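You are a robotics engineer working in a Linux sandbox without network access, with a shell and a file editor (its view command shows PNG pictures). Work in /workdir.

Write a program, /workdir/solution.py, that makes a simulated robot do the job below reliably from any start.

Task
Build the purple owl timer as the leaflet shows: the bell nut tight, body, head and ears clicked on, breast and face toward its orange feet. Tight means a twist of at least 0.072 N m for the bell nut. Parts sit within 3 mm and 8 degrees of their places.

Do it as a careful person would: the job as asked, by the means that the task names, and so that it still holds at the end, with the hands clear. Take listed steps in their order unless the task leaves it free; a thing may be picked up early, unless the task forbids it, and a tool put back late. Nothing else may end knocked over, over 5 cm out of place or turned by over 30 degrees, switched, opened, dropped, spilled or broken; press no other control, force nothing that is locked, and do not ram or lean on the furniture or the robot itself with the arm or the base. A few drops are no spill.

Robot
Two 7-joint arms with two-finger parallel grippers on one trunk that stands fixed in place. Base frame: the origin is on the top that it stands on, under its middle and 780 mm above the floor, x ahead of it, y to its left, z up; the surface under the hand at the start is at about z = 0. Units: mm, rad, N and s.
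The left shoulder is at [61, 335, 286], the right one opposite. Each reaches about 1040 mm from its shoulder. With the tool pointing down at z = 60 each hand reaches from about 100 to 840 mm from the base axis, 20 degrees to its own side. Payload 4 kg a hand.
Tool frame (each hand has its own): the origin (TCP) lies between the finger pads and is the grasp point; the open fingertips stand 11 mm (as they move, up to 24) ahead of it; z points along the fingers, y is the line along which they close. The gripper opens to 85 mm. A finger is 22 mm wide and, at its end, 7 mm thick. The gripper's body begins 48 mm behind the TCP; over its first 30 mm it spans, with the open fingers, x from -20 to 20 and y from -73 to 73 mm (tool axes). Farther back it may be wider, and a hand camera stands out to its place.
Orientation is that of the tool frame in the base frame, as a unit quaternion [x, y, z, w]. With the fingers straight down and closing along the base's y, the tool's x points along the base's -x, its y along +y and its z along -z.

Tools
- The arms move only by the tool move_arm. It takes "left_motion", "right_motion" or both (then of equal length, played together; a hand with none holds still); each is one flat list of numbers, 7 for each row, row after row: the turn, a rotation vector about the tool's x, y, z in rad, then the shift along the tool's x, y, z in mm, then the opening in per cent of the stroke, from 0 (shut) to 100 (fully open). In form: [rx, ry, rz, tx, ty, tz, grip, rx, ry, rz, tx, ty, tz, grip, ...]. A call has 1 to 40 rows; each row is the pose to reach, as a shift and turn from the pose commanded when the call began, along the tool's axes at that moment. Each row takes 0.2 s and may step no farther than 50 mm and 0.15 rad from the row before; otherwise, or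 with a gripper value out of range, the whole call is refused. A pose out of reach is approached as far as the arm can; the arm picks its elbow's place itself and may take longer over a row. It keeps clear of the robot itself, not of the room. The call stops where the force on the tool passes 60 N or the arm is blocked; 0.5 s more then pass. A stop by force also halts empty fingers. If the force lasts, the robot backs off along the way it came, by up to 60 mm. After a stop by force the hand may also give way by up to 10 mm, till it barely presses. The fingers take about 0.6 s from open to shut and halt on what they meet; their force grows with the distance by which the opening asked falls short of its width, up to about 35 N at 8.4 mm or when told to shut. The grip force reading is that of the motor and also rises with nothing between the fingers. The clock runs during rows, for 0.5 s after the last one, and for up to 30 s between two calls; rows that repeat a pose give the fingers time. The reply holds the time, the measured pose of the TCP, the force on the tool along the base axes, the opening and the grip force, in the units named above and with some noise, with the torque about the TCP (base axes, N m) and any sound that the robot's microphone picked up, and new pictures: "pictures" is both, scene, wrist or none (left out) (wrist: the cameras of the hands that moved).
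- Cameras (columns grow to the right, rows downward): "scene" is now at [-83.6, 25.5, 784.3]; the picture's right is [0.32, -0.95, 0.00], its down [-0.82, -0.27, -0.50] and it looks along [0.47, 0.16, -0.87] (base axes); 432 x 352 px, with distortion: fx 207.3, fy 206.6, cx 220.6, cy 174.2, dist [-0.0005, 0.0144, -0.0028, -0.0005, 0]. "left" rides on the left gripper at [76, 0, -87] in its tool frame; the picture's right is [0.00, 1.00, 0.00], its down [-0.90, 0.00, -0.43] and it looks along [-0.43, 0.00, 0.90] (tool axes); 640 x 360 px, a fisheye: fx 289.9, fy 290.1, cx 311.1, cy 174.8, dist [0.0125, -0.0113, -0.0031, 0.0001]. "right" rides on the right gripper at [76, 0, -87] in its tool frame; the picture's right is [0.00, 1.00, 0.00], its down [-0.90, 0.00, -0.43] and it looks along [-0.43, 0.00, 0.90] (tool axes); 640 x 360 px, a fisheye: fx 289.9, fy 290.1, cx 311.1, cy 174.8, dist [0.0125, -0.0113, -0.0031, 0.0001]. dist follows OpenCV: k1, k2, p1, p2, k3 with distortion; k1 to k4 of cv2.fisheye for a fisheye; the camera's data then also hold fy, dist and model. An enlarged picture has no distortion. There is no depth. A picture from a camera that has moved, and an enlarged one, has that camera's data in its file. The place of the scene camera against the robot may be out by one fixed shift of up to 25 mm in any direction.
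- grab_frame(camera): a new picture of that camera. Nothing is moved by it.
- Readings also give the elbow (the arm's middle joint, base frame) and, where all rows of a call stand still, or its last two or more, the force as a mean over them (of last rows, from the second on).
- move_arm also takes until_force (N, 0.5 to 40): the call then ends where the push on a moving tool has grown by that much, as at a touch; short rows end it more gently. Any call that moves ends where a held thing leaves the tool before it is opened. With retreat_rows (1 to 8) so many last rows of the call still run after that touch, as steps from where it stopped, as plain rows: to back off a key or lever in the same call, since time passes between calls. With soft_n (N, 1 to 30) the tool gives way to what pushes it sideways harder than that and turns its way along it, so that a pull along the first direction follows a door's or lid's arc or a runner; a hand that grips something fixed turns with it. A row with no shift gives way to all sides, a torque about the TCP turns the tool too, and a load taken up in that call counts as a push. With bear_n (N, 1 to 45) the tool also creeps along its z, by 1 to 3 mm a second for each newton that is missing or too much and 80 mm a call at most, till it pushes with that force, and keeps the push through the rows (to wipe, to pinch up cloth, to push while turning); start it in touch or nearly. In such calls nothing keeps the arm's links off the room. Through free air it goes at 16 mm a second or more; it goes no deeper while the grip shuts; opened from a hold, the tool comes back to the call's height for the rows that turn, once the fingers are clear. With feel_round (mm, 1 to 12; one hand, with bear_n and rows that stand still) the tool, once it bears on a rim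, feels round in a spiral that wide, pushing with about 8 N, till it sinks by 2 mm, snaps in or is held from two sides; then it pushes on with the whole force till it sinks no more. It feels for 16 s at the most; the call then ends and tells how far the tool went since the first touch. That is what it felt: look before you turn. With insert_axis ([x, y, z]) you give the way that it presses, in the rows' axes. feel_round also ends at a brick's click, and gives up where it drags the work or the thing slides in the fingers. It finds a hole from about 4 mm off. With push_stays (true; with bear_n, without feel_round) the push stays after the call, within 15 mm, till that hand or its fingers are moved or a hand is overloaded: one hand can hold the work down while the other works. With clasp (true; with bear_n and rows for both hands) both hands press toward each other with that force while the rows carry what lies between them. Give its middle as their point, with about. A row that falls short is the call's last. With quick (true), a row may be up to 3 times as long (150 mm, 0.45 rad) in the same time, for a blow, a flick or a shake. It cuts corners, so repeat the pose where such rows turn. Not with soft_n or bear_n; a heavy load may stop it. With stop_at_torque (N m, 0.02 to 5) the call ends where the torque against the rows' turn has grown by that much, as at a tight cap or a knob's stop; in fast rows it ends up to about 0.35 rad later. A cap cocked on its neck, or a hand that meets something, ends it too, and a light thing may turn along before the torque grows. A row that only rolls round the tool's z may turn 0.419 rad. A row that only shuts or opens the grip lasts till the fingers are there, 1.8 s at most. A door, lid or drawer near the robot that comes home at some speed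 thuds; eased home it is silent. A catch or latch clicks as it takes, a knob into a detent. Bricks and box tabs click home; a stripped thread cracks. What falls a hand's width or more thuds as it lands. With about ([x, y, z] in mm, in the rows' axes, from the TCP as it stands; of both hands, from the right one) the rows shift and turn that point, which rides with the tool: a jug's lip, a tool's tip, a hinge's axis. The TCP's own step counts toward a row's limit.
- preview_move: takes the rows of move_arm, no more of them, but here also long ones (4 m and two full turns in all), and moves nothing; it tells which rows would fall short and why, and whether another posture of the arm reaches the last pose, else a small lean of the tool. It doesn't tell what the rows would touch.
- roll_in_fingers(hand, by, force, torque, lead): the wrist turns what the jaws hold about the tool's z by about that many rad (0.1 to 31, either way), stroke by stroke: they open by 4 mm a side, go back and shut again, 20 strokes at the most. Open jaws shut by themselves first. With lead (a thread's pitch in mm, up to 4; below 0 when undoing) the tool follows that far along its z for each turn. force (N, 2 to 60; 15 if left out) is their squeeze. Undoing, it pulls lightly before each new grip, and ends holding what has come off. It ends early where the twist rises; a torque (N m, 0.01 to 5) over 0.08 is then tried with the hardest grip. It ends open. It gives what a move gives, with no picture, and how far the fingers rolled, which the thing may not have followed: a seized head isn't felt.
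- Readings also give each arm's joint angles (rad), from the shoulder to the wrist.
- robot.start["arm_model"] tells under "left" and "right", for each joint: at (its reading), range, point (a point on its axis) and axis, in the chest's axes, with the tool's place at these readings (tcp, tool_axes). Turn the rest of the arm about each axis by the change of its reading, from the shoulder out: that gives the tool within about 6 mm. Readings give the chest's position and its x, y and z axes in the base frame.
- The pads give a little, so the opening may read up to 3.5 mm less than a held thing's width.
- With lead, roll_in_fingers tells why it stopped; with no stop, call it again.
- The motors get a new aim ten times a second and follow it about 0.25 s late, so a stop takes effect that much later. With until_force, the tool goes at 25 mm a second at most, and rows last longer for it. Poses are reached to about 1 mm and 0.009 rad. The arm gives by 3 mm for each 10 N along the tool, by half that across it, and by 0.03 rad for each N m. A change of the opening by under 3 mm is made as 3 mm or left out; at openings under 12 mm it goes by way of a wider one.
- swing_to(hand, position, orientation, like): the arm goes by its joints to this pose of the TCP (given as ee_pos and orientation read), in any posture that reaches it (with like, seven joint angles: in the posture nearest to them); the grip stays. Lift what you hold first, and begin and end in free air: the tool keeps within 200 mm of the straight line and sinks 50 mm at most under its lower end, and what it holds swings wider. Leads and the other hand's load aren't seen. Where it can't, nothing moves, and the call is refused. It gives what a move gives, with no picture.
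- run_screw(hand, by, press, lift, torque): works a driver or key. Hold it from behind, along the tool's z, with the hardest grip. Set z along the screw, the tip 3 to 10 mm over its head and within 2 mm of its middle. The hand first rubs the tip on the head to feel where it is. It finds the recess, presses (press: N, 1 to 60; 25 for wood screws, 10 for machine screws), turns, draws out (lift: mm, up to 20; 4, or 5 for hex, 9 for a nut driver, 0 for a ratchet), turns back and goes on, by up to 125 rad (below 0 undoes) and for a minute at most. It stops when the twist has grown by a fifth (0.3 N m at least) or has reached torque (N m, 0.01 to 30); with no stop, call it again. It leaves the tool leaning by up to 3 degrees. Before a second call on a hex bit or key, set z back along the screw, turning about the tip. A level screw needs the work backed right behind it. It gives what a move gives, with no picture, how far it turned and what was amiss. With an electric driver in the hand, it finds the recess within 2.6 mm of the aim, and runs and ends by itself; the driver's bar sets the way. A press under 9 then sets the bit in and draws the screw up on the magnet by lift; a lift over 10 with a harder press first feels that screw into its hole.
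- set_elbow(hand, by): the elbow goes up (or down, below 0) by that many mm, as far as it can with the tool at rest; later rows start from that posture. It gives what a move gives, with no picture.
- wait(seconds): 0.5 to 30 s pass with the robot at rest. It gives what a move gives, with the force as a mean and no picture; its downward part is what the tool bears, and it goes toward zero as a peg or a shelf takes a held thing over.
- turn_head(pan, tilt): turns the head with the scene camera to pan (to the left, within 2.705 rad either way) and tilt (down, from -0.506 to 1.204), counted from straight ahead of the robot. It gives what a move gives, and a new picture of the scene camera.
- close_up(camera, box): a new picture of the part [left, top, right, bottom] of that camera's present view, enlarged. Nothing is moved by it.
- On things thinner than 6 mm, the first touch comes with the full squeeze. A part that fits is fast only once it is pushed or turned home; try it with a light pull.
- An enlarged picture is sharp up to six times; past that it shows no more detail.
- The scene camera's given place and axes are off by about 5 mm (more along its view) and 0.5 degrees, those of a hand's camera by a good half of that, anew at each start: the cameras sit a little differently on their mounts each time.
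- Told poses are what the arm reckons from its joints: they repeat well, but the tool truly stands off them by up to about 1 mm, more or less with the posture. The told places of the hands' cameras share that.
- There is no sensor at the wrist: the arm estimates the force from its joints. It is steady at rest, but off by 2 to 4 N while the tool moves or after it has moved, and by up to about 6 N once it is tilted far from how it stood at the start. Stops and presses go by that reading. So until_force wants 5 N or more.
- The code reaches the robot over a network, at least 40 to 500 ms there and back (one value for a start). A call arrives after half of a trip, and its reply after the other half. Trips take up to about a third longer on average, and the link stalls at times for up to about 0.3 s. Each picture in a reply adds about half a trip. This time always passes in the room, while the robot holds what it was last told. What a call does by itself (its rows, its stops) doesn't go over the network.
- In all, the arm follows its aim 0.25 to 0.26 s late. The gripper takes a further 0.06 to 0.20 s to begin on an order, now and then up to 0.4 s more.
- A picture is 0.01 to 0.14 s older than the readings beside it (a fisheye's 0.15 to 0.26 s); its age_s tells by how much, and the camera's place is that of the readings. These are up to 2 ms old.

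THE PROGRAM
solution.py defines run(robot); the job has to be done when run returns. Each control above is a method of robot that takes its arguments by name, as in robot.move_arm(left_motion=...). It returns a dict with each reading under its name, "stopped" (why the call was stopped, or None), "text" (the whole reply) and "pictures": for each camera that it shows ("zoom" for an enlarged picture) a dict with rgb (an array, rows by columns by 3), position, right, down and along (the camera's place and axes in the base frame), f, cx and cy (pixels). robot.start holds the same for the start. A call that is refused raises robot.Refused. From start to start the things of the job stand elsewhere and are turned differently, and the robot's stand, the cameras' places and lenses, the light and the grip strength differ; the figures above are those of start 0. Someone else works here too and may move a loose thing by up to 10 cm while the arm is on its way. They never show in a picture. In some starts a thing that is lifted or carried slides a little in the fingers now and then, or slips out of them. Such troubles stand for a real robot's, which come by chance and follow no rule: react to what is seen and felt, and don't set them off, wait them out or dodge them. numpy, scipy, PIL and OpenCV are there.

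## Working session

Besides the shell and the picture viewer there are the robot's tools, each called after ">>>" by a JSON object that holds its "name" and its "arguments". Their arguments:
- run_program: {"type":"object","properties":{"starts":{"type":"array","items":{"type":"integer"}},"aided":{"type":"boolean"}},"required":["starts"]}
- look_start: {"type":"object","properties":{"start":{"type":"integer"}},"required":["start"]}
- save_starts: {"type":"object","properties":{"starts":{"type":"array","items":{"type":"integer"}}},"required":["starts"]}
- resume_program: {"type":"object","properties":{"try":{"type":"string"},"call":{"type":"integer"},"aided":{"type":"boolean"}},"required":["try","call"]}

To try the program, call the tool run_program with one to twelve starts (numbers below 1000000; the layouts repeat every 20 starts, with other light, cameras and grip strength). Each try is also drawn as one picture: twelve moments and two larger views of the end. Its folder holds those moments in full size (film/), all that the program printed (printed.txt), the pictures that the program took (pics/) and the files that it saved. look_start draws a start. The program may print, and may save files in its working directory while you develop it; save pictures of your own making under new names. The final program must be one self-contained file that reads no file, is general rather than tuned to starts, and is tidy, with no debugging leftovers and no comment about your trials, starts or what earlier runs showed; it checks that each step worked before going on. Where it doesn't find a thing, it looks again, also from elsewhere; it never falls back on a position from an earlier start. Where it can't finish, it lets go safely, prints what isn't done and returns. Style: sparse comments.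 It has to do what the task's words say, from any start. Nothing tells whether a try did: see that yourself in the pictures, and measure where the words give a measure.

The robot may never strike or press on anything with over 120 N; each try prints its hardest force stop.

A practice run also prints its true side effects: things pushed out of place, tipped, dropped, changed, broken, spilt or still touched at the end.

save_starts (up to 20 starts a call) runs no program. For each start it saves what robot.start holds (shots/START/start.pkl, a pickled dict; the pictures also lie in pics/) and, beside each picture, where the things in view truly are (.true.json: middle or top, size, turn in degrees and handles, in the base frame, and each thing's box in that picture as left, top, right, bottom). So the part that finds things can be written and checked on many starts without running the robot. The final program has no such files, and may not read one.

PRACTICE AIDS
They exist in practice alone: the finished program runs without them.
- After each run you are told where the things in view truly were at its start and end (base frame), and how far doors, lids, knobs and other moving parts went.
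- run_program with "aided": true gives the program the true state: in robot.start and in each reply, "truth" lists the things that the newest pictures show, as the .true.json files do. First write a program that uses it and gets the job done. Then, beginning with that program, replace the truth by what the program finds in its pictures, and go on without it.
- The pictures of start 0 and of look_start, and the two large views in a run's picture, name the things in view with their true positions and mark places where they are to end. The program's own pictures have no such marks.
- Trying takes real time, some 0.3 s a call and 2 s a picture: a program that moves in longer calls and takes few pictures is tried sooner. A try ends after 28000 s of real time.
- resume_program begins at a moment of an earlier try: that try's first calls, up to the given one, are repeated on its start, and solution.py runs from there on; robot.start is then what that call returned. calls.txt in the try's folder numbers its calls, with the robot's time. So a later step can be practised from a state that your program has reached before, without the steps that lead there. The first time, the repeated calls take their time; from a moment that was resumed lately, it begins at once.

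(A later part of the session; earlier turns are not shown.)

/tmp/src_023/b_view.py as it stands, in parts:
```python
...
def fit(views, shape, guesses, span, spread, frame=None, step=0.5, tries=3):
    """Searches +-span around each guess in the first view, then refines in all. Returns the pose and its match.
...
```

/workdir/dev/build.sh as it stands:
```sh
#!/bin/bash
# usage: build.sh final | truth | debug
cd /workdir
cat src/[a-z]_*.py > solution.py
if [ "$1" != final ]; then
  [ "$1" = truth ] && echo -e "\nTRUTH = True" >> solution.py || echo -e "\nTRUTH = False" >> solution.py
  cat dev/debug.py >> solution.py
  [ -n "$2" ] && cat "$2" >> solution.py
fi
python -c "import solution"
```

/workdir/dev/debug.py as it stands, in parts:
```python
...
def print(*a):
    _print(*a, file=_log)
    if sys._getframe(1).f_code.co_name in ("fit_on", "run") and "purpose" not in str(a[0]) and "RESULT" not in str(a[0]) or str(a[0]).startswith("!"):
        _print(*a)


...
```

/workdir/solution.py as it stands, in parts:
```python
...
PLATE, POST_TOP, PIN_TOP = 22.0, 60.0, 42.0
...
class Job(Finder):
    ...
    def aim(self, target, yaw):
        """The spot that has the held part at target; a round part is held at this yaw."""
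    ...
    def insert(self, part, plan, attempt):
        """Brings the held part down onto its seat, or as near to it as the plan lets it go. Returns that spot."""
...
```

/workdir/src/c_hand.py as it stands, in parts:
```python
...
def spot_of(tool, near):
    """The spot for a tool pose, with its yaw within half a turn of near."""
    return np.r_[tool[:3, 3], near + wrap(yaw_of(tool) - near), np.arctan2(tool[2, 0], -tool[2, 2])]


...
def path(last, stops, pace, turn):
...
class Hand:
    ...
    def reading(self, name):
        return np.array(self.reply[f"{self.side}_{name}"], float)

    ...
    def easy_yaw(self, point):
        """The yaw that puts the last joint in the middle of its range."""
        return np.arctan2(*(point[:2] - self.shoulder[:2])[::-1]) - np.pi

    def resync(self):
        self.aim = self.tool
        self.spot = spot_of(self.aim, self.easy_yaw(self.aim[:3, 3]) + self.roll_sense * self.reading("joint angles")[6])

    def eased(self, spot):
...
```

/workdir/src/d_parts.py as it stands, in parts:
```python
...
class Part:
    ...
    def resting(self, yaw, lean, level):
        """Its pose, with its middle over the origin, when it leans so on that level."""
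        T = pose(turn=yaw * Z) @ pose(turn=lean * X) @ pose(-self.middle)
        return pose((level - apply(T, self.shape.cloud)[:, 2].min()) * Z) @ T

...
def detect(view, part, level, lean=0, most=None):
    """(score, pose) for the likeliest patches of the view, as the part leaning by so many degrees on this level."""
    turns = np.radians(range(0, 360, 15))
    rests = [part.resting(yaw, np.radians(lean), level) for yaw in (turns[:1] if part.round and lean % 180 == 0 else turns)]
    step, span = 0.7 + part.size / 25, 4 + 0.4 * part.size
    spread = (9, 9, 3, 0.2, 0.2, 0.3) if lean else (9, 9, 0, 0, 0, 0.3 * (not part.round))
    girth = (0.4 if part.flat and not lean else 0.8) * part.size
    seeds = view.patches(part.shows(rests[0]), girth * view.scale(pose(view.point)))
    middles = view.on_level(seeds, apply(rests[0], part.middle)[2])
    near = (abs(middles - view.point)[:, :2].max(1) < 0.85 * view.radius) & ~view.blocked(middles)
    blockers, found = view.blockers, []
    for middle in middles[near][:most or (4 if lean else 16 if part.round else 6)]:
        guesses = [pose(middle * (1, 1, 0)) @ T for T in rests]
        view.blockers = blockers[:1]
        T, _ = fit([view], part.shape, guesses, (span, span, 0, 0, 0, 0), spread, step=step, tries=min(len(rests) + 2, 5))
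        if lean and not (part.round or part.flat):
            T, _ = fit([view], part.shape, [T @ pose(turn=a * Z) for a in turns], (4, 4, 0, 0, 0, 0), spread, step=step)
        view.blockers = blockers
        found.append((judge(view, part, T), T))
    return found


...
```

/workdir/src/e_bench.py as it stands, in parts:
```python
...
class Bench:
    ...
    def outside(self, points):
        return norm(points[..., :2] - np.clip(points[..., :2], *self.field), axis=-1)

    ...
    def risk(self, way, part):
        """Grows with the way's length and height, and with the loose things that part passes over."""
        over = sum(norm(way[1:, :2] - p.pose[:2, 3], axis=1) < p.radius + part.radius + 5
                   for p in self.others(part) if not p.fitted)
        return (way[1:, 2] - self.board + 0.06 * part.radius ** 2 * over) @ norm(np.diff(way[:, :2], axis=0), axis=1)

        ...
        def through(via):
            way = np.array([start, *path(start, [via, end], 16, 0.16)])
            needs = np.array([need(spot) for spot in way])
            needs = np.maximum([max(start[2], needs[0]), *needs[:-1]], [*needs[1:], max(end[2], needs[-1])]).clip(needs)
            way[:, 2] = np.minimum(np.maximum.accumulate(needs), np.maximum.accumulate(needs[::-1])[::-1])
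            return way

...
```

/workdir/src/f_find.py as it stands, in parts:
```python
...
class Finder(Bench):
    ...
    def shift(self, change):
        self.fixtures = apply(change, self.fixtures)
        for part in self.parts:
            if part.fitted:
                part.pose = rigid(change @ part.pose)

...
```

```bash
cd /workdir; awk 'length>120 {print FILENAME": "FNR": "length": "$0}' src/*.py; dev/build.sh final; python -m pyflakes solution.py 2>&1 | head; python - <<'E'
import re,ast
s=open('solution.py').read()
t=ast.parse(s)
names=set()
for n in ast.walk(t):
    if isinstance(n,(ast.FunctionDef,ast.ClassDef)): names.add(n.name)
    if isinstance(n,ast.Name) and isinstance(n.ctx,ast.Store): names.add(n.id)
    if isinstance(n,ast.Attribute) and isinstance(n.ctx,ast.Store): names.add(n.attr)
    if isinstance(n,ast.arg): names.add(n.arg)
for n in sorted(names):
    if len(re.findall(r'\b'+n+r'\b',s))<2: print(n)
E
cat dev/debug.py
```

```text
src/b_view.py: 52: 122:         around = [ndimage.shift(inner, (0.45 * radius * np.cos(a), 0.45 * radius * np.sin(a), 0), order=0, mode="nearest")
src/c_hand.py: 91: 121:         self.spot = spot_of(self.aim, self.easy_yaw(self.aim[:3, 3]) + self.roll_sense * self.reading("joint angles")[6])
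src/d_parts.py: 40: 121:     drops: heights over the seat to let go at; slack: how far over its seat it may come to rest before it is fastened."""
src/d_parts.py: 95: 121:         Part("spring barrel", sleeve_shape(11, 13, 3.4, 4.3, 12.5), (-0.05, -0.1), base, (0, 0, PLATE), (22, 6), (24, 3),
src/d_parts.py: 124: 124:     rests = [part.resting(yaw, np.radians(lean), level) for yaw in (turns[:1] if part.round and lean % 180 == 0 else turns)]
src/d_parts.py: 135: 122:         T, _ = fit([view], part.shape, guesses, (span, span, 0, 0, 0, 0), spread, step=step, tries=min(len(rests) + 2, 5))
src/e_bench.py: 129: 121:             way = min([way, *[through(via) for via in vias if self.outside(via) == 0]], key=lambda w: self.risk(w, part))
src/f_find.py: 96: 123:         """Places the parts by the clearest matches on the board; large ones first, as bits of them resemble small ones."""
python3.13: No module named pyflakes
run


# ---- development only
import pickle, time, sys, traceback
np.set_printoptions(precision=2, suppress=True, linewidth=200)
_log, _print = open("log.txt", "w", buffering=1), print


def print(*a):
    _print(*a, file=_log)
    if sys._getframe(1).f_code.co_name in ("fit_on", "run") and "purpose" not in str(a[0]) and "RESULT" not in str(a[0]) or str(a[0]).startswith("!"):
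        _print(*a)


_fit, _n, _truth, _calls = fit, [0], [[]], [0]
NAMES = {"base": "timer base", "bridge": "gear bridge", "bell": "timer bell", "body": "owl body", "head": "owl head", "wing": "owl wing", "ear": "ear tuft"}


def show(T):
    return "None" if T is None else f"{T[:3, 3].round(1)} yaw {np.degrees(yaw_of(T)):.1f} lean {np.degrees(lean_of(T)):.1f}"


def truth(part):
    ts = [t for t in _truth[0] if t["name"] == NAMES.get(part.name, part.name)]
    if not ts or part.pose is None:
        return ""
    t = min(ts, key=lambda t: norm(np.array(t["centre"]) - apply(part.pose, part.middle)))
    return f"TRUE c {t['centre']} foot {t['foot_top_z'][0]} yaw {t['yaw'] + 90:.0f} tilt {t['tilt']}"


def overlay(view, shape, poses, text):
    img = np.ascontiguousarray(view.rgb[:, :, ::-1])
    for P, c in zip(poses, ((0, 0, 255), (0, 255, 0))):
        if P is not None:
            for u, v in view.project(apply(P, view.edges(shape, P)[0])):
                cv2.circle(img, (int(round(u * 4)), int(round(v * 4))), 4, c, -1, cv2.LINE_AA, 2)
    _n[0] += 1
    cv2.putText(img, text, (5, 630), 0, 0.8, (255, 255, 255), 2)
    cv2.imwrite(f"fit{_n[0]:03d}.jpg", img)
    return _n[0]


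def fit(views, shape, guesses, span, *a, **k):
    found, score = _fit(views, shape, guesses, span, *a, **k)
    who = sys._getframe(1).f_code.co_name
    if who not in ("detect", "confirm") and np.any(span):
        n = overlay(views[0], shape, (guesses[0] if len(guesses) == 1 else None, found), f"{who} {score:.2f}")
        print(f"      fit{n:03d} {who} {score:.2f} {show(found)}" + (f" moved {(found - guesses[0])[:3, 3].round(1)}" if len(guesses) == 1 else ""))
    return found, score


CAP = 900


class Spy:
    def __init__(self, robot):
        self.r, self.start, self.Refused = robot, robot.start, robot.Refused

    def __getattr__(self, name):
        def call(**k):
            _calls[0] += 1
            n = _calls[0]
            if n > CAP and name == "close_up":
                raise TimeoutError("call cap")
            r = getattr(self.r, name)(**k)
            if r.get("truth"):
                _truth[0] = r["truth"]
            if name == "close_up":
                pickle.dump(({a: b for a, b in r["pictures"]["zoom"].items() if a != "rgb"}, r.get("truth")), open(f"cam{n:03d}.pkl", "wb"))
            elif name == "preview_move":
                if "short" in r["text"]:
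                    print("   ", n, r["text"][:160].replace("\n", " "))
            else:
                side = "left" if "left_motion" in k or k.get("hand") == "left" else "right"
                extra = {a: b for a, b in r.items() if not a.startswith(("left", "right", "chest", "head", "stopped in")) and a not in ("pictures", "truth", "text", "t") and b}
                print("   ", n, name, f"t={r.get('t')}", side[0], r.get(side + "_ee_pos"), "F", r.get(side + "_ft_force"), "w", r.get(side + "_width"), extra or "", r["text"][r["text"].find("short") - 80:][:200].replace("\n", " ") if "short" in r["text"].replace("shortly", "") else "")
            return r
        return call


def logged(cls, name, after):
    inner = getattr(cls, name)

    def outer(self, *a, **k):
        t0 = time.process_time()
        out = inner(self, *a, **k)
        print(f"[{_calls[0]}] {name}", after(self, out, *a), f"({time.process_time() - t0:.1f}s)")
        return out
    setattr(cls, name, outer)


logged(Job, "plan", lambda s, p, part, *a: f"{part.name} " + ("NONE" if p is None else f"{p.cost:.1f} {p.hand.side} {p.pick} {p.put} {p.drop} {p.grip[:5]}"))
logged(Job, "measure", lambda s, ok, part, *a: f"{part.name} {ok} {show(part.pose)} {truth(part)}" + (held_note(s) if s.held else ""))
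logged(Job, "inspect", lambda s, ok, part, *a: f"{part.name} {ok:.2f} {show(part.pose)} {truth(part)}")
logged(Job, "find_owl", lambda s, o: show(s.base.pose))
logged(Job, "face", lambda s, ok, part: f"{part.name} {show(part.pose)} {truth(part)}")
logged(Job, "find", lambda s, ok, part: f"{part.name} {ok} {show(part.pose)} {truth(part)}")
logged(Job, "check_seat", lambda s, ok, part: f"{part.name} {show(part.pose)} {truth(part)}")
def held_note(s):
    s.held.pose = s.hand.tool @ s.grasp
    if s.robot.start.get("truth"):
        s.robot.close_up(camera=s.hand.side, box=[250, 180, 370, 300])
    return f"\n[{_calls[0]}] in_hand {s.held.name} gain 0 off [] thinks {show(s.held.pose)} {truth(s.held)}"


logged(Job, "check_grasp", lambda s, o: held_note(s))
logged(Job, "pick", lambda s, o, *a: held_note(s) if o else "")
logged(Job, "insert", lambda s, spot, part, *a: f"{part.name} left {(s.hand.tool[:3, 3] - spot[:3]).round(1)}")
logged(Job, "take_stock", lambda s, o, v: "\n" + "\n".join(f"      {p.name} {show(p.pose)}" for p in s.parts))
logged(Hand, "calibrate", lambda s, o: f"{s.side} {s.calibrated} {(inv(s.told) @ s.mount)[:3, 3]} {np.degrees(turn_of(inv(s.told) @ s.mount))}")
_recognise, _ff = recognise, faces_front


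def faces_front(*a):
    v = _ff(*a)
    print(f"      vote {v:.2f}")
    return v


def recognise(views, part):
    score, T = _recognise(views, part)
    ns = [overlay(v, part.shape, (None, T), f"{part.name} {score:.2f}") for v in views]
    print(f"      fit{ns[0]:03d} inspect {score:.2f} {show(T)}")
    job = sys._getframe(1).f_locals["self"]
    pickle.dump(dict(views=[(dict(rgb=cv2.imencode(".png", w.rgb)[1], f=w.f, cx=w.centre[0], cy=w.centre[1]), w.camera, w.tool, w.width, w.point, w.radius) for w in views],
                     index=job.parts.index(part), poses=[p.pose for p in job.parts], fitted=[p.fitted for p in job.parts], board=job.board, field=job.field,
                     fixtures=job.fixtures, truth=_truth[0], result=(score, T)), open(f"insp{_calls[0]:03d}.pkl", "wb"))
    return score, T


_run = run


def run(robot):
    _run(Spy(robot))
    print("cpu", time.process_time())
```

```bash
cd /workdir; cp -r src /tmp/src_028; cat dev/ed.py; python - <<'E'
import sys
sys.path.insert(0,"dev")
def sub(f,a,b):
    s=open(f).read(); assert s.count(a)==1,(f,a,s.count(a)); open(f,'w').write(s.replace(a,b))
sub('src/b_view.py','''        around = [ndimage.shift(inner, (0.45 * radius * np.cos(a), 0.45 * radius * np.sin(a), 0), order=0, mode="nearest")
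''','''        around = [ndimage.shift(inner, 0.45 * radius * np.array([np.cos(a), np.sin(a), 0]), order=0, mode="nearest")
''')
sub('src/c_hand.py','''        self.aim = self.tool
        self.spot = spot_of(self.aim, self.easy_yaw(self.aim[:3, 3]) + self.roll_sense * self.reading("joint angles")[6])
''','''        self.aim, roll = self.tool, self.roll_sense * self.reading("joint angles")[6]
        self.spot = spot_of(self.aim, self.easy_yaw(self.aim[:3, 3]) + roll)
''')
sub('src/d_parts.py','''    drops: heights over the seat to let go at; slack: how far over its seat it may come to rest before it is fastened."""''',
'''    drops: heights over the seat to let go at; slack: how far over its seat it may rest before it is fastened."""''')
sub('src/d_parts.py','''(0, 0, PLATE), (22, 6), (24, 3),
             drops=(9, 12)''','''(0, 0, PLATE),
             (22, 6), (24, 3), drops=(9, 12)''')
sub('src/d_parts.py','''    rests = [part.resting(yaw, np.radians(lean), level) for yaw in (turns[:1] if part.round and lean % 180 == 0 else turns)]
''','''    yaws = turns[:1] if part.round and lean % 180 == 0 else turns
    rests = [part.resting(yaw, np.radians(lean), level) for yaw in yaws]
''')
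sub('src/d_parts.py','''        T, _ = fit([view], part.shape, guesses, (span, span, 0, 0, 0, 0), spread, step=step, tries=min(len(rests) + 2, 5))
''','''        T, _ = fit([view], part.shape, guesses, (span, span, 0, 0, 0, 0), spread, step=step, tries=tries)
''')
sub('src/d_parts.py','''    step, span = 0.7 + part.size / 25, 4 + 0.4 * part.size
''','''    step, span, tries = 0.7 + part.size / 25, 4 + 0.4 * part.size, min(len(rests) + 2, 5)
''')
sub('src/e_bench.py','''            way = min([way, *[through(via) for via in vias if self.outside(via) == 0]], key=lambda w: self.risk(w, part))
''','''            detours = [through(via) for via in vias if self.outside(via) == 0]
            way = min([way, *detours], key=lambda w: self.risk(w, part))
''')
sub('src/f_find.py','''"""Places the parts by the clearest matches on the board; large ones first, as bits of them resemble small ones."""''',
'''"""Places the parts by their clearest matches; large ones first, as bits of them resemble small ones."""''')
E
awk 'length>120 {print FILENAME": "FNR": "length}' src/*.py; dev/build.sh final; grep -n "open(\|pickle\|TRUTH" solution.py; wc solution.py
```

```text
def sub(p, *pairs):
    p='/workdir/'+p
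    s=open(p).read()
    for a,b in pairs:
        assert s.count(a)==1,(p,a,s.count(a))
        s=s.replace(a,b)
    open(p,'w').write(s)
def between(p, a, b, new):
    p='/workdir/'+p
    s=open(p).read()
    i=s.index(a); j=s.index(b,i) if b else len(s)
    open(p,'w').write(s[:i]+new+s[j:])
 1456  8804 70178 solution.py
```

>>> {"name": "run_program", "arguments": {"starts": [313,314,315,316,317,318,319,320,321,322,323,324], "aided": false}}

```text
start 313: the program ran to its end; ended at 847 s after 383 calls; force stops 0; side effects: none; picture: runs/029_start313/film.png
truly, at the start (base frame, mm): gold gear middle [195.0, 222.0, 43.0], turned -90.0 degrees; white gear middle [195.0, 277.0, 43.0], turned -90.0 degrees; red gear middle [195.0, 332.0, 43.0], turned -90.0 degrees; spring barrel middle [205.0, 12.0, 43.0], turned -90.0 degrees; gear bridge middle [216.0, -73.0, 42.0], turned -90.0 degrees; timer bell middle [275.0, 247.0, 41.0], turned -90.0 degrees; owl wing middle [385.0, -93.0, 59.0], turned -90.0 degrees; owl wing middle [385.0, -33.0, 59.0], turned -90.0 degrees; bell nut middle [275.0, 327.0, 42.0], turned -90.0 degrees; owl body middle [375.0, 297.0, 66.0], turned -90.0 degrees; owl head middle [376.0, 176.0, 58.0], turned -90.0 degrees; ear tuft middle [305.0, -43.0, 46.0], turned -90.0 degrees; ear tuft middle [305.0, -95.0, 46.0], turned -90.0 degrees; salt spout flap middle [471.0, -220.0, 137.0], turned to -0.0 degrees (shut 0.0, open 55.0); timer base middle [339.0, 62.0, 66.0], turned -90.0 degrees; salt canister middle [486.0, -218.0, 68.0], turned -43.0 degrees
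truly, at the end (base frame, mm): gold gear middle [360.0, 44.0, 64.0], turned -83.0 degrees; white gear middle [369.0, 61.0, 64.0], turned -124.0 degrees; red gear middle [364.0, 77.0, 64.0], turned -99.0 degrees; spring barrel middle [346.0, 61.0, 64.0], turned -80.0 degrees; timer bell middle [346.0, 61.0, 81.0], turned -91.0 degrees; owl wing middle [345.0, 106.0, 91.0], turned -90.0 degrees; owl wing middle [345.0, 17.0, 91.0], turned -90.0 degrees; bell nut middle [345.0, 61.0, 91.0], turned -110.0 degrees; owl body middle [345.0, 61.0, 82.0], turned -90.0 degrees; owl head middle [341.0, 61.0, 128.0], turned -90.0 degrees; ear tuft middle [345.0, 48.0, 154.0], turned -89.0 degrees; ear tuft middle [345.0, 75.0, 154.0], turned -90.0 degrees; pepper mill head middle [508.0, -490.0, 160.0], turned to 0.0 degrees (shut 0.0, open 360.0); salt spout flap middle [471.0, -220.0, 137.0], turned to -0.0 degrees (shut 0.0, open 55.0); butter wrapper middle [330.0, -461.0, 31.0], its own corners [[318.0, -440.0, 30.0], [309.0, -473.0, 31.0], [341.0, -482.0, 31.0], [350.0, -449.0, 30.0]], 100% lying open; tub lid middle [406.0, -294.0, 52.0], turned -104.0 degrees
truly, parts that move: salt spout flap turns from 0 (shut) to 55 (open) degrees: -0 at the start, -0 to -0 on the way, -0 at the end; pepper mill head turns from 0 (shut) to 360 (open) degrees: 0 at the start, 0 to 0 on the way, 0 at the end
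Fitting the bell: it is not where it was.
The owl timer is built.

start 314: the program ran to its end; ended at 788 s after 351 calls; force stops 0; side effects: none; picture: runs/029_start314/film.png
truly, at the start (base frame, mm): gold gear middle [245.0, 322.0, 43.0], turned -90.0 degrees; white gear middle [245.0, 377.0, 43.0], turned -90.0 degrees; red gear middle [245.0, 432.0, 43.0], turned -90.0 degrees; spring barrel middle [255.0, 112.0, 43.0], turned -90.0 degrees; gear bridge middle [266.0, 26.0, 42.0], turned -90.0 degrees; timer bell middle [325.0, 347.0, 41.0], turned -90.0 degrees; owl wing middle [435.0, 7.0, 59.0], turned -90.0 degrees; owl wing middle [435.0, 67.0, 59.0], turned -90.0 degrees; bell nut middle [325.0, 427.0, 42.0], turned -90.0 degrees; owl body middle [425.0, 397.0, 66.0], turned -90.0 degrees; owl head middle [426.0, 276.0, 58.0], turned -90.0 degrees; ear tuft middle [355.0, 57.0, 46.0], turned -90.0 degrees; ear tuft middle [355.0, 5.0, 46.0], turned -90.0 degrees; salt spout flap middle [521.0, -121.0, 137.0], turned to -0.0 degrees (shut 0.0, open 55.0); timer base middle [389.0, 162.0, 66.0], turned -90.0 degrees; owl leaflet middle [617.0, 248.0, 133.0], turned -92.0 degrees
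truly, at the end (base frame, mm): gold gear middle [411.0, 144.0, 64.0], turned -85.0 degrees; white gear middle [419.0, 161.0, 64.0], turned -98.0 degrees; red gear middle [414.0, 177.0, 64.0], turned 3.0 degrees; spring barrel middle [396.0, 161.0, 64.0], turned -88.0 degrees; gear bridge middle [406.0, 160.0, 77.0], turned -91.0 degrees; timer bell middle [396.0, 161.0, 81.0], turned -91.0 degrees; owl wing middle [395.0, 117.0, 91.0], turned -91.0 degrees; owl wing middle [396.0, 206.0, 91.0], turned -91.0 degrees; bell nut middle [396.0, 161.0, 91.0], turned -109.0 degrees; owl body middle [396.0, 161.0, 82.0], turned -91.0 degrees; owl head middle [392.0, 161.0, 128.0], turned -91.0 degrees; ear tuft middle [396.0, 175.0, 154.0], turned -91.0 degrees; ear tuft middle [396.0, 148.0, 154.0], turned -90.0 degrees; pepper mill head middle [558.0, -390.0, 160.0], turned to 0.0 degrees (shut 0.0, open 360.0); serving spoon middle [322.0, -532.0, 65.0], turned -134.0 degrees; butter wrapper middle [380.0, -361.0, 31.0], its own corners [[368.0, -340.0, 30.0], [359.0, -373.0, 31.0], [391.0, -382.0, 31.0], [400.0, -349.0, 30.0]], 100% lying open
truly, parts that move: salt spout flap turns from 0 (shut) to 55 (open) degrees: -0 at the start, -0 to -0 on the way, -0 at the end; pepper mill head turns from 0 (shut) to 360 (open) degrees: 0 at the start, 0 to 0 on the way, 0 at the end
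The owl timer is built.

start 315: the program ran to its end; ended at 871 s after 366 calls; force stops 0; side effects: none; picture: runs/029_start315/film.png
truly, at the start (base frame, mm): gold gear middle [195.0, 222.0, 43.0], turned -90.0 degrees; white gear middle [195.0, 277.0, 43.0], turned -90.0 degrees; red gear middle [195.0, 332.0, 43.0], turned -90.0 degrees; spring barrel middle [205.0, 12.0, 43.0], turned -90.0 degrees; gear bridge middle [216.0, -73.0, 42.0], turned -90.0 degrees; timer bell middle [275.0, 247.0, 41.0], turned -90.0 degrees; owl wing middle [385.0, -93.0, 59.0], turned -90.0 degrees; owl wing middle [385.0, -33.0, 59.0], turned -90.0 degrees; bell nut middle [275.0, 327.0, 42.0], turned -90.0 degrees; owl body middle [375.0, 297.0, 66.0], turned -90.0 degrees; owl head middle [376.0, 176.0, 58.0], turned -90.0 degrees; ear tuft middle [305.0, -43.0, 46.0], turned -90.0 degrees; ear tuft middle [305.0, -95.0, 46.0], turned -90.0 degrees; salt spout flap middle [471.0, -220.0, 137.0], turned to -0.0 degrees (shut 0.0, open 55.0); salt canister middle [486.0, -218.0, 68.0], turned -43.0 degrees; timer base middle [339.0, 62.0, 66.0], turned -90.0 degrees
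truly, at the end (base frame, mm): gold gear middle [359.0, 45.0, 64.0], turned -84.0 degrees; white gear middle [368.0, 62.0, 64.0], turned -115.0 degrees; red gear middle [363.0, 78.0, 64.0], turned -98.0 degrees; spring barrel middle [344.0, 62.0, 64.0], turned -85.0 degrees; gear bridge middle [355.0, 62.0, 77.0], turned -90.0 degrees; timer bell middle [344.0, 62.0, 81.0], turned -91.0 degrees; owl wing middle [344.0, 106.0, 91.0], turned -90.0 degrees; owl wing middle [344.0, 17.0, 91.0], turned -90.0 degrees; bell nut middle [344.0, 62.0, 91.0], turned -109.0 degrees; owl body middle [344.0, 62.0, 82.0], turned -90.0 degrees; owl head middle [340.0, 62.0, 128.0], turned -91.0 degrees; ear tuft middle [344.0, 48.0, 154.0], turned -90.0 degrees; ear tuft middle [344.0, 75.0, 154.0], turned -90.0 degrees; pepper mill head middle [508.0, -490.0, 160.0], turned to 0.0 degrees (shut 0.0, open 360.0); salt spout flap middle [471.0, -220.0, 137.0], turned to -0.0 degrees (shut 0.0, open 55.0); butter wrapper middle [330.0, -461.0, 31.0], its own corners [[318.0, -440.0, 30.0], [309.0, -473.0, 31.0], [341.0, -482.0, 31.0], [350.0, -449.0, 30.0]], 100% lying open
truly, parts that move: salt spout flap turns from 0 (shut) to 55 (open) degrees: -0 at the start, -0 to -0 on the way, -0 at the end; pepper mill head turns from 0 (shut) to 360 (open) degrees: 0 at the start, 0 to 0 on the way, 0 at the end
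The owl timer is built.

start 316: the program ran to its end; ended at 827 s after 351 calls; force stops 0; side effects: none; picture: runs/029_start316/film.png
truly, at the start (base frame, mm): gold gear middle [195.0, 222.0, 43.0], turned -90.0 degrees; white gear middle [195.0, 277.0, 43.0], turned -90.0 degrees; red gear middle [195.0, 332.0, 43.0], turned -90.0 degrees; spring barrel middle [205.0, 12.0, 43.0], turned -90.0 degrees; gear bridge middle [216.0, -73.0, 42.0], turned -90.0 degrees; timer bell middle [275.0, 247.0, 41.0], turned -90.0 degrees; owl wing middle [385.0, -93.0, 59.0], turned -90.0 degrees; owl wing middle [385.0, -33.0, 59.0], turned -90.0 degrees; bell nut middle [275.0, 327.0, 42.0], turned -90.0 degrees; owl body middle [375.0, 297.0, 66.0], turned -90.0 degrees; owl head middle [376.0, 176.0, 58.0], turned -90.0 degrees; ear tuft middle [305.0, -43.0, 46.0], turned -90.0 degrees; ear tuft middle [305.0, -95.0, 46.0], turned -90.0 degrees; salt spout flap middle [471.0, -220.0, 137.0], turned to -0.0 degrees (shut 0.0, open 55.0); timer base middle [339.0, 62.0, 66.0], turned -90.0 degrees; owl leaflet middle [569.0, 86.0, 133.0], turned -83.0 degrees
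truly, at the end (base frame, mm): gold gear middle [359.0, 45.0, 64.0], turned -84.0 degrees; white gear middle [368.0, 62.0, 64.0], turned -111.0 degrees; red gear middle [363.0, 78.0, 64.0], turned -98.0 degrees; spring barrel middle [344.0, 61.0, 64.0], turned -85.0 degrees; gear bridge middle [355.0, 61.0, 77.0], turned -91.0 degrees; timer bell middle [345.0, 61.0, 81.0], turned -90.0 degrees; owl wing middle [346.0, 106.0, 91.0], turned -92.0 degrees; owl wing middle [343.0, 17.0, 91.0], turned -93.0 degrees; bell nut middle [345.0, 61.0, 91.0], turned -110.0 degrees; owl body middle [345.0, 61.0, 82.0], turned -92.0 degrees; owl head middle [341.0, 61.0, 128.0], turned -92.0 degrees; ear tuft middle [344.0, 48.0, 154.0], turned -90.0 degrees; ear tuft middle [345.0, 75.0, 154.0], turned -92.0 degrees; pepper mill head middle [508.0, -490.0, 160.0], turned to 0.0 degrees (shut 0.0, open 360.0); salt spout flap middle [471.0, -220.0, 137.0], turned to -0.0 degrees (shut 0.0, open 55.0); butter wrapper middle [330.0, -461.0, 31.0], its own corners [[318.0, -440.0, 30.0], [309.0, -473.0, 31.0], [341.0, -482.0, 31.0], [350.0, -449.0, 30.0]], 100% lying open
truly, parts that move: salt spout flap turns from 0 (shut) to 55 (open) degrees: -0 at the start, -0 to -0 on the way, -0 at the end; pepper mill head turns from 0 (shut) to 360 (open) degrees: 0 at the start, 0 to 0 on the way, 0 at the end
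The owl timer is built.

start 317: the program ran to its end; ended at 764 s after 345 calls; force stops 0; side effects: none; picture: runs/029_start317/film.png
truly, at the start (base frame, mm): gold gear middle [195.0, 222.0, 43.0], turned -90.0 degrees; white gear middle [195.0, 277.0, 43.0], turned -90.0 degrees; red gear middle [195.0, 332.0, 43.0], turned -90.0 degrees; spring barrel middle [205.0, 12.0, 43.0], turned -90.0 degrees; gear bridge middle [215.0, -73.0, 42.0], turned -90.0 degrees; timer bell middle [275.0, 247.0, 41.0], turned -90.0 degrees; owl wing middle [385.0, -93.0, 59.0], turned -90.0 degrees; owl wing middle [385.0, -33.0, 59.0], turned -90.0 degrees; bell nut middle [275.0, 327.0, 42.0], turned -90.0 degrees; owl body middle [375.0, 297.0, 66.0], turned -90.0 degrees; owl head middle [376.0, 176.0, 58.0], turned -90.0 degrees; ear tuft middle [305.0, -43.0, 46.0], turned -90.0 degrees; ear tuft middle [305.0, -95.0, 46.0], turned -90.0 degrees; salt spout flap middle [471.0, -221.0, 137.0], turned to -0.0 degrees (shut 0.0, open 55.0); salt canister middle [486.0, -218.0, 68.0], turned -43.0 degrees; owl leaflet middle [558.0, 80.0, 133.0], turned -91.0 degrees
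truly, at the end (base frame, mm): gold gear middle [359.0, 44.0, 64.0], turned -85.0 degrees; white gear middle [368.0, 61.0, 64.0], turned -113.0 degrees; red gear middle [363.0, 76.0, 64.0], turned -99.0 degrees; spring barrel middle [344.0, 61.0, 64.0], turned -87.0 degrees; gear bridge middle [355.0, 60.0, 77.0], turned -91.0 degrees; timer bell middle [344.0, 61.0, 81.0], turned -91.0 degrees; owl wing middle [343.0, 17.0, 91.0], turned -90.0 degrees; owl wing middle [344.0, 106.0, 91.0], turned -90.0 degrees; bell nut middle [344.0, 61.0, 91.0], turned -107.0 degrees; owl body middle [344.0, 61.0, 82.0], turned -90.0 degrees; owl head middle [340.0, 61.0, 128.0], turned -90.0 degrees; ear tuft middle [344.0, 48.0, 154.0], turned -88.0 degrees; ear tuft middle [344.0, 75.0, 154.0], turned -89.0 degrees; pepper mill head middle [508.0, -490.0, 160.0], turned to 0.0 degrees (shut 0.0, open 360.0); salt spout flap middle [471.0, -221.0, 137.0], turned to -0.0 degrees (shut 0.0, open 55.0); butter wrapper middle [330.0, -461.0, 31.0], its own corners [[318.0, -440.0, 30.0], [309.0, -473.0, 31.0], [341.0, -482.0, 31.0], [350.0, -449.0, 30.0]], 100% lying open
truly, parts that move: salt spout flap turns from 0 (shut) to 55 (open) degrees: -0 at the start, -0 to -0 on the way, -0 at the end; pepper mill head turns from 0 (shut) to 360 (open) degrees: 0 at the start, 0 to 0 on the way, 0 at the end
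The owl timer is built.

start 318: the program ran to its end; ended at 891 s after 352 calls; force stops 0; side effects: none; picture: runs/029_start318/film.png
truly, at the start (base frame, mm): gold gear middle [195.0, 222.0, 43.0], turned -90.0 degrees; white gear middle [195.0, 277.0, 43.0], turned -90.0 degrees; red gear middle [195.0, 332.0, 43.0], turned -90.0 degrees; spring barrel middle [205.0, 12.0, 43.0], turned -90.0 degrees; gear bridge middle [216.0, -73.0, 42.0], turned -90.0 degrees; timer bell middle [275.0, 247.0, 41.0], turned -90.0 degrees; owl wing middle [385.0, -93.0, 59.0], turned -90.0 degrees; owl wing middle [385.0, -33.0, 59.0], turned -90.0 degrees; bell nut middle [275.0, 327.0, 42.0], turned -90.0 degrees; owl body middle [375.0, 297.0, 66.0], turned -90.0 degrees; owl head middle [376.0, 176.0, 58.0], turned -90.0 degrees; ear tuft middle [305.0, -43.0, 46.0], turned -90.0 degrees; ear tuft middle [305.0, -95.0, 46.0], turned -90.0 degrees; salt spout flap middle [471.0, -220.0, 137.0], turned to -0.0 degrees (shut 0.0, open 55.0); salt canister middle [486.0, -218.0, 68.0], turned -43.0 degrees; tub lid middle [406.0, -294.0, 52.0], turned -104.0 degrees
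truly, at the end (base frame, mm): gold gear middle [360.0, 44.0, 64.0], turned -83.0 degrees; white gear middle [369.0, 61.0, 64.0], turned -120.0 degrees; red gear middle [364.0, 77.0, 64.0], turned -100.0 degrees; spring barrel middle [345.0, 61.0, 64.0], turned -87.0 degrees; gear bridge middle [356.0, 60.0, 77.0], turned -91.0 degrees; timer bell middle [345.0, 61.0, 81.0], turned -91.0 degrees; owl wing middle [344.0, 17.0, 91.0], turned -91.0 degrees; owl wing middle [346.0, 106.0, 91.0], turned -91.0 degrees; bell nut middle [345.0, 62.0, 91.0], turned -110.0 degrees; owl body middle [345.0, 62.0, 82.0], turned -91.0 degrees; owl head middle [341.0, 62.0, 128.0], turned -91.0 degrees; ear tuft middle [345.0, 75.0, 154.0], turned -91.0 degrees; ear tuft middle [345.0, 48.0, 154.0], turned -91.0 degrees; pepper mill head middle [508.0, -490.0, 160.0], turned to 0.0 degrees (shut 0.0, open 360.0); salt spout flap middle [471.0, -220.0, 137.0], turned to -0.0 degrees (shut 0.0, open 55.0); butter wrapper middle [330.0, -461.0, 31.0], its own corners [[318.0, -440.0, 30.0], [309.0, -473.0, 31.0], [341.0, -482.0, 31.0], [350.0, -449.0, 30.0]], 100% lying open
truly, parts that move: salt spout flap turns from 0 (shut) to 55 (open) degrees: -0 at the start, -0 to -0 on the way, -0 at the end; pepper mill head turns from 0 (shut) to 360 (open) degrees: 0 at the start, 0 to 0 on the way, 0 at the end
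The owl timer is built.

start 319: the program ran to its end; ended at 915 s after 402 calls; force stops 0; side effects: none; picture: runs/029_start319/film.png
truly, at the start (base frame, mm): gold gear middle [195.0, 272.0, 43.0], turned -90.0 degrees; white gear middle [195.0, 327.0, 43.0], turned -90.0 degrees; red gear middle [195.0, 382.0, 43.0], turned -90.0 degrees; spring barrel middle [205.0, 62.0, 43.0], turned -90.0 degrees; gear bridge middle [216.0, -23.0, 42.0], turned -90.0 degrees; timer bell middle [275.0, 297.0, 41.0], turned -90.0 degrees; owl wing middle [385.0, -43.0, 59.0], turned -90.0 degrees; owl wing middle [385.0, 17.0, 59.0], turned -90.0 degrees; bell nut middle [275.0, 377.0, 42.0], turned -90.0 degrees; owl body middle [375.0, 347.0, 66.0], turned -90.0 degrees; owl head middle [376.0, 226.0, 58.0], turned -90.0 degrees; ear tuft middle [305.0, 7.0, 46.0], turned -90.0 degrees; ear tuft middle [305.0, -45.0, 46.0], turned -90.0 degrees; salt spout flap middle [471.0, -171.0, 137.0], turned to -0.0 degrees (shut 0.0, open 55.0); timer base middle [339.0, 112.0, 66.0], turned -90.0 degrees; salt canister middle [486.0, -168.0, 68.0], turned -43.0 degrees
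truly, at the end (base frame, mm): gold gear middle [360.0, 95.0, 64.0], turned -83.0 degrees; white gear middle [368.0, 112.0, 64.0], turned -106.0 degrees; red gear middle [363.0, 128.0, 64.0], turned -2.0 degrees; spring barrel middle [345.0, 112.0, 64.0], turned -85.0 degrees; gear bridge middle [355.0, 111.0, 77.0], turned -89.0 degrees; timer bell middle [345.0, 112.0, 81.0], turned -92.0 degrees; owl wing middle [342.0, 68.0, 91.0], turned -93.0 degrees; owl wing middle [346.0, 156.0, 91.0], turned -93.0 degrees; bell nut middle [344.0, 112.0, 91.0], turned -112.0 degrees; owl body middle [344.0, 112.0, 82.0], turned -93.0 degrees; owl head middle [340.0, 112.0, 128.0], turned -93.0 degrees; ear tuft middle [345.0, 126.0, 154.0], turned -61.0 degrees; ear tuft middle [344.0, 99.0, 154.0], turned -89.0 degrees; pepper mill head middle [508.0, -440.0, 160.0], turned to 0.0 degrees (shut 0.0, open 360.0); butter wrapper middle [330.0, -411.0, 31.0], its own corners [[318.0, -390.0, 30.0], [309.0, -423.0, 31.0], [341.0, -432.0, 31.0], [350.0, -399.0, 30.0]], 100% lying open; serving spoon middle [272.0, -582.0, 65.0], turned -134.0 degrees
truly, parts that move: salt spout flap turns from 0 (shut) to 55 (open) degrees: -0 at the start, -0 to -0 on the way, -0 at the end; pepper mill head turns from 0 (shut) to 360 (open) degrees: 0 at the start, 0 to 0 on the way, 0 at the end
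Fitting the red gear: it is not where it was.
The owl timer is built.

start 320: the program ran to its end; ended at 996 s after 371 calls; force stops 0; side effects: none; picture: runs/029_start320/film.png
truly, at the start (base frame, mm): gold gear middle [195.0, 222.0, 43.0], turned -90.0 degrees; white gear middle [195.0, 277.0, 43.0], turned -90.0 degrees; red gear middle [195.0, 332.0, 43.0], turned -90.0 degrees; spring barrel middle [205.0, 12.0, 43.0], turned -90.0 degrees; gear bridge middle [215.0, -73.0, 42.0], turned -90.0 degrees; timer bell middle [275.0, 247.0, 41.0], turned -90.0 degrees; owl wing middle [385.0, -93.0, 59.0], turned -90.0 degrees; owl wing middle [385.0, -33.0, 59.0], turned -90.0 degrees; bell nut middle [275.0, 327.0, 42.0], turned -90.0 degrees; owl body middle [375.0, 297.0, 66.0], turned -90.0 degrees; owl head middle [376.0, 176.0, 58.0], turned -90.0 degrees; ear tuft middle [305.0, -43.0, 46.0], turned -90.0 degrees; ear tuft middle [305.0, -95.0, 46.0], turned -90.0 degrees; salt spout flap middle [471.0, -221.0, 137.0], turned to -0.0 degrees (shut 0.0, open 55.0); salt canister middle [486.0, -218.0, 68.0], turned -43.0 degrees; timer base middle [339.0, 62.0, 66.0], turned -90.0 degrees
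truly, at the end (base frame, mm): gold gear middle [360.0, 44.0, 64.0], turned -85.0 degrees; white gear middle [368.0, 61.0, 64.0], turned -117.0 degrees; red gear middle [364.0, 77.0, 64.0], turned -94.0 degrees; spring barrel middle [345.0, 61.0, 64.0], turned -87.0 degrees; gear bridge middle [356.0, 61.0, 77.0], turned -91.0 degrees; timer bell middle [345.0, 62.0, 81.0], turned -83.0 degrees; owl wing middle [345.0, 106.0, 91.0], turned -90.0 degrees; owl wing middle [344.0, 17.0, 91.0], turned -90.0 degrees; bell nut middle [345.0, 62.0, 91.0], turned -108.0 degrees; owl body middle [345.0, 62.0, 82.0], turned -90.0 degrees; owl head middle [341.0, 62.0, 128.0], turned -91.0 degrees; ear tuft middle [345.0, 48.0, 154.0], turned -89.0 degrees; ear tuft middle [345.0, 75.0, 154.0], turned -91.0 degrees; pepper mill head middle [508.0, -490.0, 160.0], turned to 0.0 degrees (shut 0.0, open 360.0); salt spout flap middle [471.0, -221.0, 137.0], turned to -0.0 degrees (shut 0.0, open 55.0); butter wrapper middle [330.0, -461.0, 31.0], its own corners [[318.0, -440.0, 30.0], [309.0, -473.0, 31.0], [341.0, -482.0, 31.0], [350.0, -449.0, 30.0]], 100% lying open
truly, parts that move: salt spout flap turns from 0 (shut) to 55 (open) degrees: -0 at the start, -0 to -0 on the way, -0 at the end; pepper mill head turns from 0 (shut) to 360 (open) degrees: 0 at the start, 0 to 0 on the way, 0 at the end
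Fitting the bell: the fingers missed it.
The owl timer is built.

start 321: the program ran to its end; ended at 884 s after 399 calls; force stops 0; side effects: none; picture: runs/029_start321/film.png
truly, at the start (base frame, mm): gold gear middle [195.0, 322.0, 43.0], turned -90.0 degrees; white gear middle [195.0, 377.0, 43.0], turned -90.0 degrees; red gear middle [195.0, 432.0, 43.0], turned -90.0 degrees; spring barrel middle [205.0, 112.0, 43.0], turned -90.0 degrees; gear bridge middle [216.0, 27.0, 42.0], turned -90.0 degrees; timer bell middle [275.0, 347.0, 41.0], turned -90.0 degrees; owl wing middle [385.0, 7.0, 59.0], turned -90.0 degrees; owl wing middle [385.0, 67.0, 59.0], turned -90.0 degrees; bell nut middle [275.0, 427.0, 42.0], turned -90.0 degrees; owl body middle [375.0, 397.0, 66.0], turned -90.0 degrees; owl head middle [376.0, 276.0, 58.0], turned -90.0 degrees; ear tuft middle [305.0, 57.0, 46.0], turned -90.0 degrees; ear tuft middle [305.0, 5.0, 46.0], turned -90.0 degrees; salt spout flap middle [471.0, -121.0, 137.0], turned to -0.0 degrees (shut 0.0, open 55.0); salt canister middle [486.0, -118.0, 68.0], turned -43.0 degrees; timer base middle [339.0, 162.0, 66.0], turned -90.0 degrees
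truly, at the end (base frame, mm): gold gear middle [361.0, 145.0, 64.0], turned -84.0 degrees; white gear middle [369.0, 162.0, 64.0], turned -40.0 degrees; red gear middle [364.0, 178.0, 64.0], turned -107.0 degrees; spring barrel middle [346.0, 162.0, 64.0], turned -86.0 degrees; gear bridge middle [356.0, 162.0, 77.0], turned -89.0 degrees; timer bell middle [345.0, 162.0, 81.0], turned -125.0 degrees; owl wing middle [346.0, 118.0, 91.0], turned -90.0 degrees; owl wing middle [345.0, 206.0, 91.0], turned -90.0 degrees; bell nut middle [346.0, 162.0, 91.0], turned -109.0 degrees; owl body middle [346.0, 162.0, 82.0], turned -90.0 degrees; owl head middle [342.0, 162.0, 128.0], turned -90.0 degrees; ear tuft middle [346.0, 176.0, 154.0], turned -90.0 degrees; ear tuft middle [346.0, 149.0, 154.0], turned -89.0 degrees; pepper mill head middle [508.0, -390.0, 160.0], turned to 0.0 degrees (shut 0.0, open 360.0); serving spoon middle [272.0, -532.0, 65.0], turned -134.0 degrees; potato piece middle [357.0, -484.0, 34.0], turned -87.0 degrees
truly, parts that move: salt spout flap turns from 0 (shut) to 55 (open) degrees: -0 at the start, -0 to -0 on the way, -0 at the end; pepper mill head turns from 0 (shut) to 360 (open) degrees: 0 at the start, 0 to 0 on the way, 0 at the end
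Fitting the ear: it does not click.
The owl timer is built.

start 322: the program ran to its end; ended at 818 s after 356 calls; force stops 0; side effects: none; picture: runs/029_start322/film.png
truly, at the start (base frame, mm): gold gear middle [195.0, 222.0, 43.0], turned -90.0 degrees; white gear middle [195.0, 277.0, 43.0], turned -90.0 degrees; red gear middle [195.0, 332.0, 43.0], turned -90.0 degrees; spring barrel middle [205.0, 12.0, 43.0], turned -90.0 degrees; gear bridge middle [216.0, -73.0, 42.0], turned -90.0 degrees; timer bell middle [275.0, 247.0, 41.0], turned -90.0 degrees; owl wing middle [385.0, -93.0, 59.0], turned -90.0 degrees; owl wing middle [385.0, -33.0, 59.0], turned -90.0 degrees; bell nut middle [275.0, 327.0, 42.0], turned -90.0 degrees; owl body middle [375.0, 297.0, 66.0], turned -90.0 degrees; owl head middle [376.0, 176.0, 58.0], turned -90.0 degrees; ear tuft middle [305.0, -43.0, 46.0], turned -90.0 degrees; ear tuft middle [305.0, -95.0, 46.0], turned -90.0 degrees; owl leaflet middle [568.0, 147.0, 133.0], turned -85.0 degrees; salt spout flap middle [471.0, -220.0, 137.0], turned to -0.0 degrees (shut 0.0, open 55.0); salt canister middle [486.0, -218.0, 68.0], turned -43.0 degrees
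truly, at the end (base frame, mm): gold gear middle [361.0, 45.0, 64.0], turned -83.0 degrees; white gear middle [369.0, 62.0, 64.0], turned -117.0 degrees; red gear middle [364.0, 78.0, 64.0], turned -95.0 degrees; spring barrel middle [346.0, 61.0, 64.0], turned -87.0 degrees; gear bridge middle [356.0, 61.0, 77.0], turned -91.0 degrees; timer bell middle [346.0, 62.0, 81.0], turned -90.0 degrees; owl wing middle [345.0, 106.0, 91.0], turned -90.0 degrees; owl wing middle [346.0, 17.0, 91.0], turned -90.0 degrees; bell nut middle [346.0, 61.0, 91.0], turned -114.0 degrees; owl body middle [346.0, 61.0, 82.0], turned -90.0 degrees; owl head middle [342.0, 61.0, 128.0], turned -90.0 degrees; ear tuft middle [346.0, 48.0, 154.0], turned -90.0 degrees; ear tuft middle [346.0, 75.0, 154.0], turned -90.0 degrees; pepper mill head middle [508.0, -490.0, 160.0], turned to 0.0 degrees (shut 0.0, open 360.0); salt spout flap middle [471.0, -220.0, 137.0], turned to -0.0 degrees (shut 0.0, open 55.0); butter wrapper middle [330.0, -461.0, 31.0], its own corners [[318.0, -440.0, 30.0], [309.0, -473.0, 31.0], [341.0, -482.0, 31.0], [350.0, -449.0, 30.0]], 100% lying open
truly, parts that move: salt spout flap turns from 0 (shut) to 55 (open) degrees: -0 at the start, -0 to -0 on the way, -0 at the end; pepper mill head turns from 0 (shut) to 360 (open) degrees: 0 at the start, 0 to 0 on the way, 0 at the end
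The owl timer is built.

start 323: the program ran to its end; ended at 816 s after 350 calls; force stops 0; side effects: none; picture: runs/029_start323/film.png
truly, at the start (base frame, mm): gold gear middle [245.0, 222.0, 43.0], turned -90.0 degrees; white gear middle [245.0, 277.0, 43.0], turned -90.0 degrees; red gear middle [245.0, 332.0, 43.0], turned -90.0 degrees; spring barrel middle [255.0, 12.0, 43.0], turned -90.0 degrees; gear bridge middle [265.0, -74.0, 42.0], turned -90.0 degrees; timer bell middle [325.0, 247.0, 41.0], turned -90.0 degrees; owl wing middle [435.0, -93.0, 59.0], turned -90.0 degrees; owl wing middle [435.0, -33.0, 59.0], turned -90.0 degrees; bell nut middle [325.0, 327.0, 42.0], turned -90.0 degrees; owl body middle [425.0, 297.0, 66.0], turned -90.0 degrees; owl head middle [426.0, 176.0, 58.0], turned -90.0 degrees; ear tuft middle [355.0, -43.0, 46.0], turned -90.0 degrees; ear tuft middle [355.0, -95.0, 46.0], turned -90.0 degrees; salt spout flap middle [521.0, -221.0, 137.0], turned to -0.0 degrees (shut 0.0, open 55.0); salt canister middle [536.0, -218.0, 68.0], turned -43.0 degrees; timer base middle [389.0, 62.0, 66.0], turned -90.0 degrees
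truly, at the end (base frame, mm): gold gear middle [411.0, 44.0, 64.0], turned -84.0 degrees; white gear middle [419.0, 61.0, 64.0], turned -88.0 degrees; red gear middle [414.0, 77.0, 64.0], turned -97.0 degrees; spring barrel middle [396.0, 61.0, 64.0], turned -95.0 degrees; gear bridge middle [406.0, 60.0, 77.0], turned -90.0 degrees; timer bell middle [396.0, 61.0, 81.0], turned -90.0 degrees; owl wing middle [395.0, 17.0, 91.0], turned -91.0 degrees; owl wing middle [396.0, 106.0, 91.0], turned -91.0 degrees; bell nut middle [396.0, 61.0, 91.0], turned -113.0 degrees; owl body middle [396.0, 61.0, 82.0], turned -91.0 degrees; owl head middle [392.0, 61.0, 128.0], turned -91.0 degrees; ear tuft middle [396.0, 75.0, 154.0], turned -90.0 degrees; ear tuft middle [396.0, 48.0, 154.0], turned -91.0 degrees; pepper mill head middle [558.0, -490.0, 160.0], turned to 0.0 degrees (shut 0.0, open 360.0); butter wrapper middle [380.0, -461.0, 31.0], its own corners [[368.0, -440.0, 30.0], [359.0, -473.0, 31.0], [391.0, -482.0, 31.0], [400.0, -449.0, 30.0]], 100% lying open; small glass bowl middle [381.0, -459.0, 21.0], turned -90.0 degrees
truly, parts that move: salt spout flap turns from 0 (shut) to 55 (open) degrees: -0 at the start, -0 to -0 on the way, -0 at the end; pepper mill head turns from 0 (shut) to 360 (open) degrees: 0 at the start, 0 to 0 on the way, 0 at the end
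The owl timer is built.

start 324: the program ran to its end; ended at 968 s after 423 calls; force stops 0; side effects: none; picture: runs/029_start324/film.png
truly, at the start (base frame, mm): gold gear middle [245.0, 222.0, 43.0], turned -90.0 degrees; white gear middle [245.0, 277.0, 43.0], turned -90.0 degrees; red gear middle [245.0, 332.0, 43.0], turned -90.0 degrees; spring barrel middle [255.0, 12.0, 43.0], turned -90.0 degrees; gear bridge middle [266.0, -73.0, 42.0], turned -90.0 degrees; timer bell middle [325.0, 247.0, 41.0], turned -90.0 degrees; owl wing middle [435.0, -93.0, 59.0], turned -90.0 degrees; owl wing middle [435.0, -33.0, 59.0], turned -90.0 degrees; bell nut middle [325.0, 327.0, 42.0], turned -90.0 degrees; owl body middle [425.0, 297.0, 66.0], turned -90.0 degrees; owl head middle [426.0, 176.0, 58.0], turned -90.0 degrees; ear tuft middle [355.0, -43.0, 46.0], turned -90.0 degrees; ear tuft middle [355.0, -95.0, 46.0], turned -90.0 degrees; salt spout flap middle [521.0, -220.0, 137.0], turned to -0.0 degrees (shut 0.0, open 55.0); timer base middle [389.0, 62.0, 66.0], turned -90.0 degrees; owl leaflet middle [611.0, 142.0, 133.0], turned -91.0 degrees
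truly, at the end (base frame, mm): gold gear middle [411.0, 46.0, 64.0], turned -83.0 degrees; white gear middle [420.0, 63.0, 64.0], turned -76.0 degrees; red gear middle [415.0, 78.0, 64.0], turned -94.0 degrees; spring barrel middle [396.0, 62.0, 64.0], turned -85.0 degrees; gear bridge middle [407.0, 62.0, 77.0], turned -89.0 degrees; timer bell middle [396.0, 62.0, 81.0], turned -89.0 degrees; owl wing middle [395.0, 17.0, 91.0], turned -90.0 degrees; owl wing middle [396.0, 106.0, 91.0], turned -90.0 degrees; bell nut middle [396.0, 62.0, 91.0], turned -108.0 degrees; owl body middle [396.0, 62.0, 82.0], turned -90.0 degrees; owl head middle [392.0, 62.0, 128.0], turned -89.0 degrees; ear tuft middle [395.0, 76.0, 154.0], turned -89.0 degrees; ear tuft middle [396.0, 49.0, 154.0], turned -89.0 degrees; pepper mill head middle [558.0, -490.0, 160.0], turned to 0.0 degrees (shut 0.0, open 360.0); butter wrapper middle [380.0, -461.0, 31.0], its own corners [[368.0, -440.0, 30.0], [359.0, -473.0, 31.0], [391.0, -482.0, 31.0], [400.0, -449.0, 30.0]], 100% lying open; small glass bowl middle [381.0, -459.0, 21.0], turned -90.0 degrees
truly, parts that move: salt spout flap turns from 0 (shut) to 55 (open) degrees: -0 at the start, -0 to -0 on the way, -0 at the end; pepper mill head turns from 0 (shut) to 360 (open) degrees: 0 at the start, 0 to 0 on the way, 0 at the end
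Fitting the white gear: it slipped out of the fingers.
Fitting the red gear: it slipped out of the fingers.
The owl timer is built.
```

```bash
cd /workdir; cp solution.py /tmp/solution_029.py; ls runs/029_start313 runs/029_start313/film; ls runs/029_start313/pics | wc -l; grep -n "roll_in" runs/029_start313/calls.txt | cut -c1-300; sed -n 1,5p runs/029_start313/calls.txt | cut -c1-300
```

```text
runs/029_start313:
calls.txt
film
film.png
pics
printed.txt
solution.py

runs/029_start313/film:
00_0s.png
01_34s.png
02_68s.png
03_118s.png
04_152s.png
05_190s.png
06_239s.png
07_297s.png
08_379s.png
09_576s.png
10_718s.png
11_847s.png
166
212:212 453.8 s roll_in_fingers
214:214 526.3 s roll_in_fingers
216:216 576.4 s roll_in_fingers
218:218 590.2 s roll_in_fingers
1 0.8 s move_arm
2 3.0 s move_arm
3 8.8 s swing_to
4 9.6 s move_arm
5 12.8 s move_arm
```

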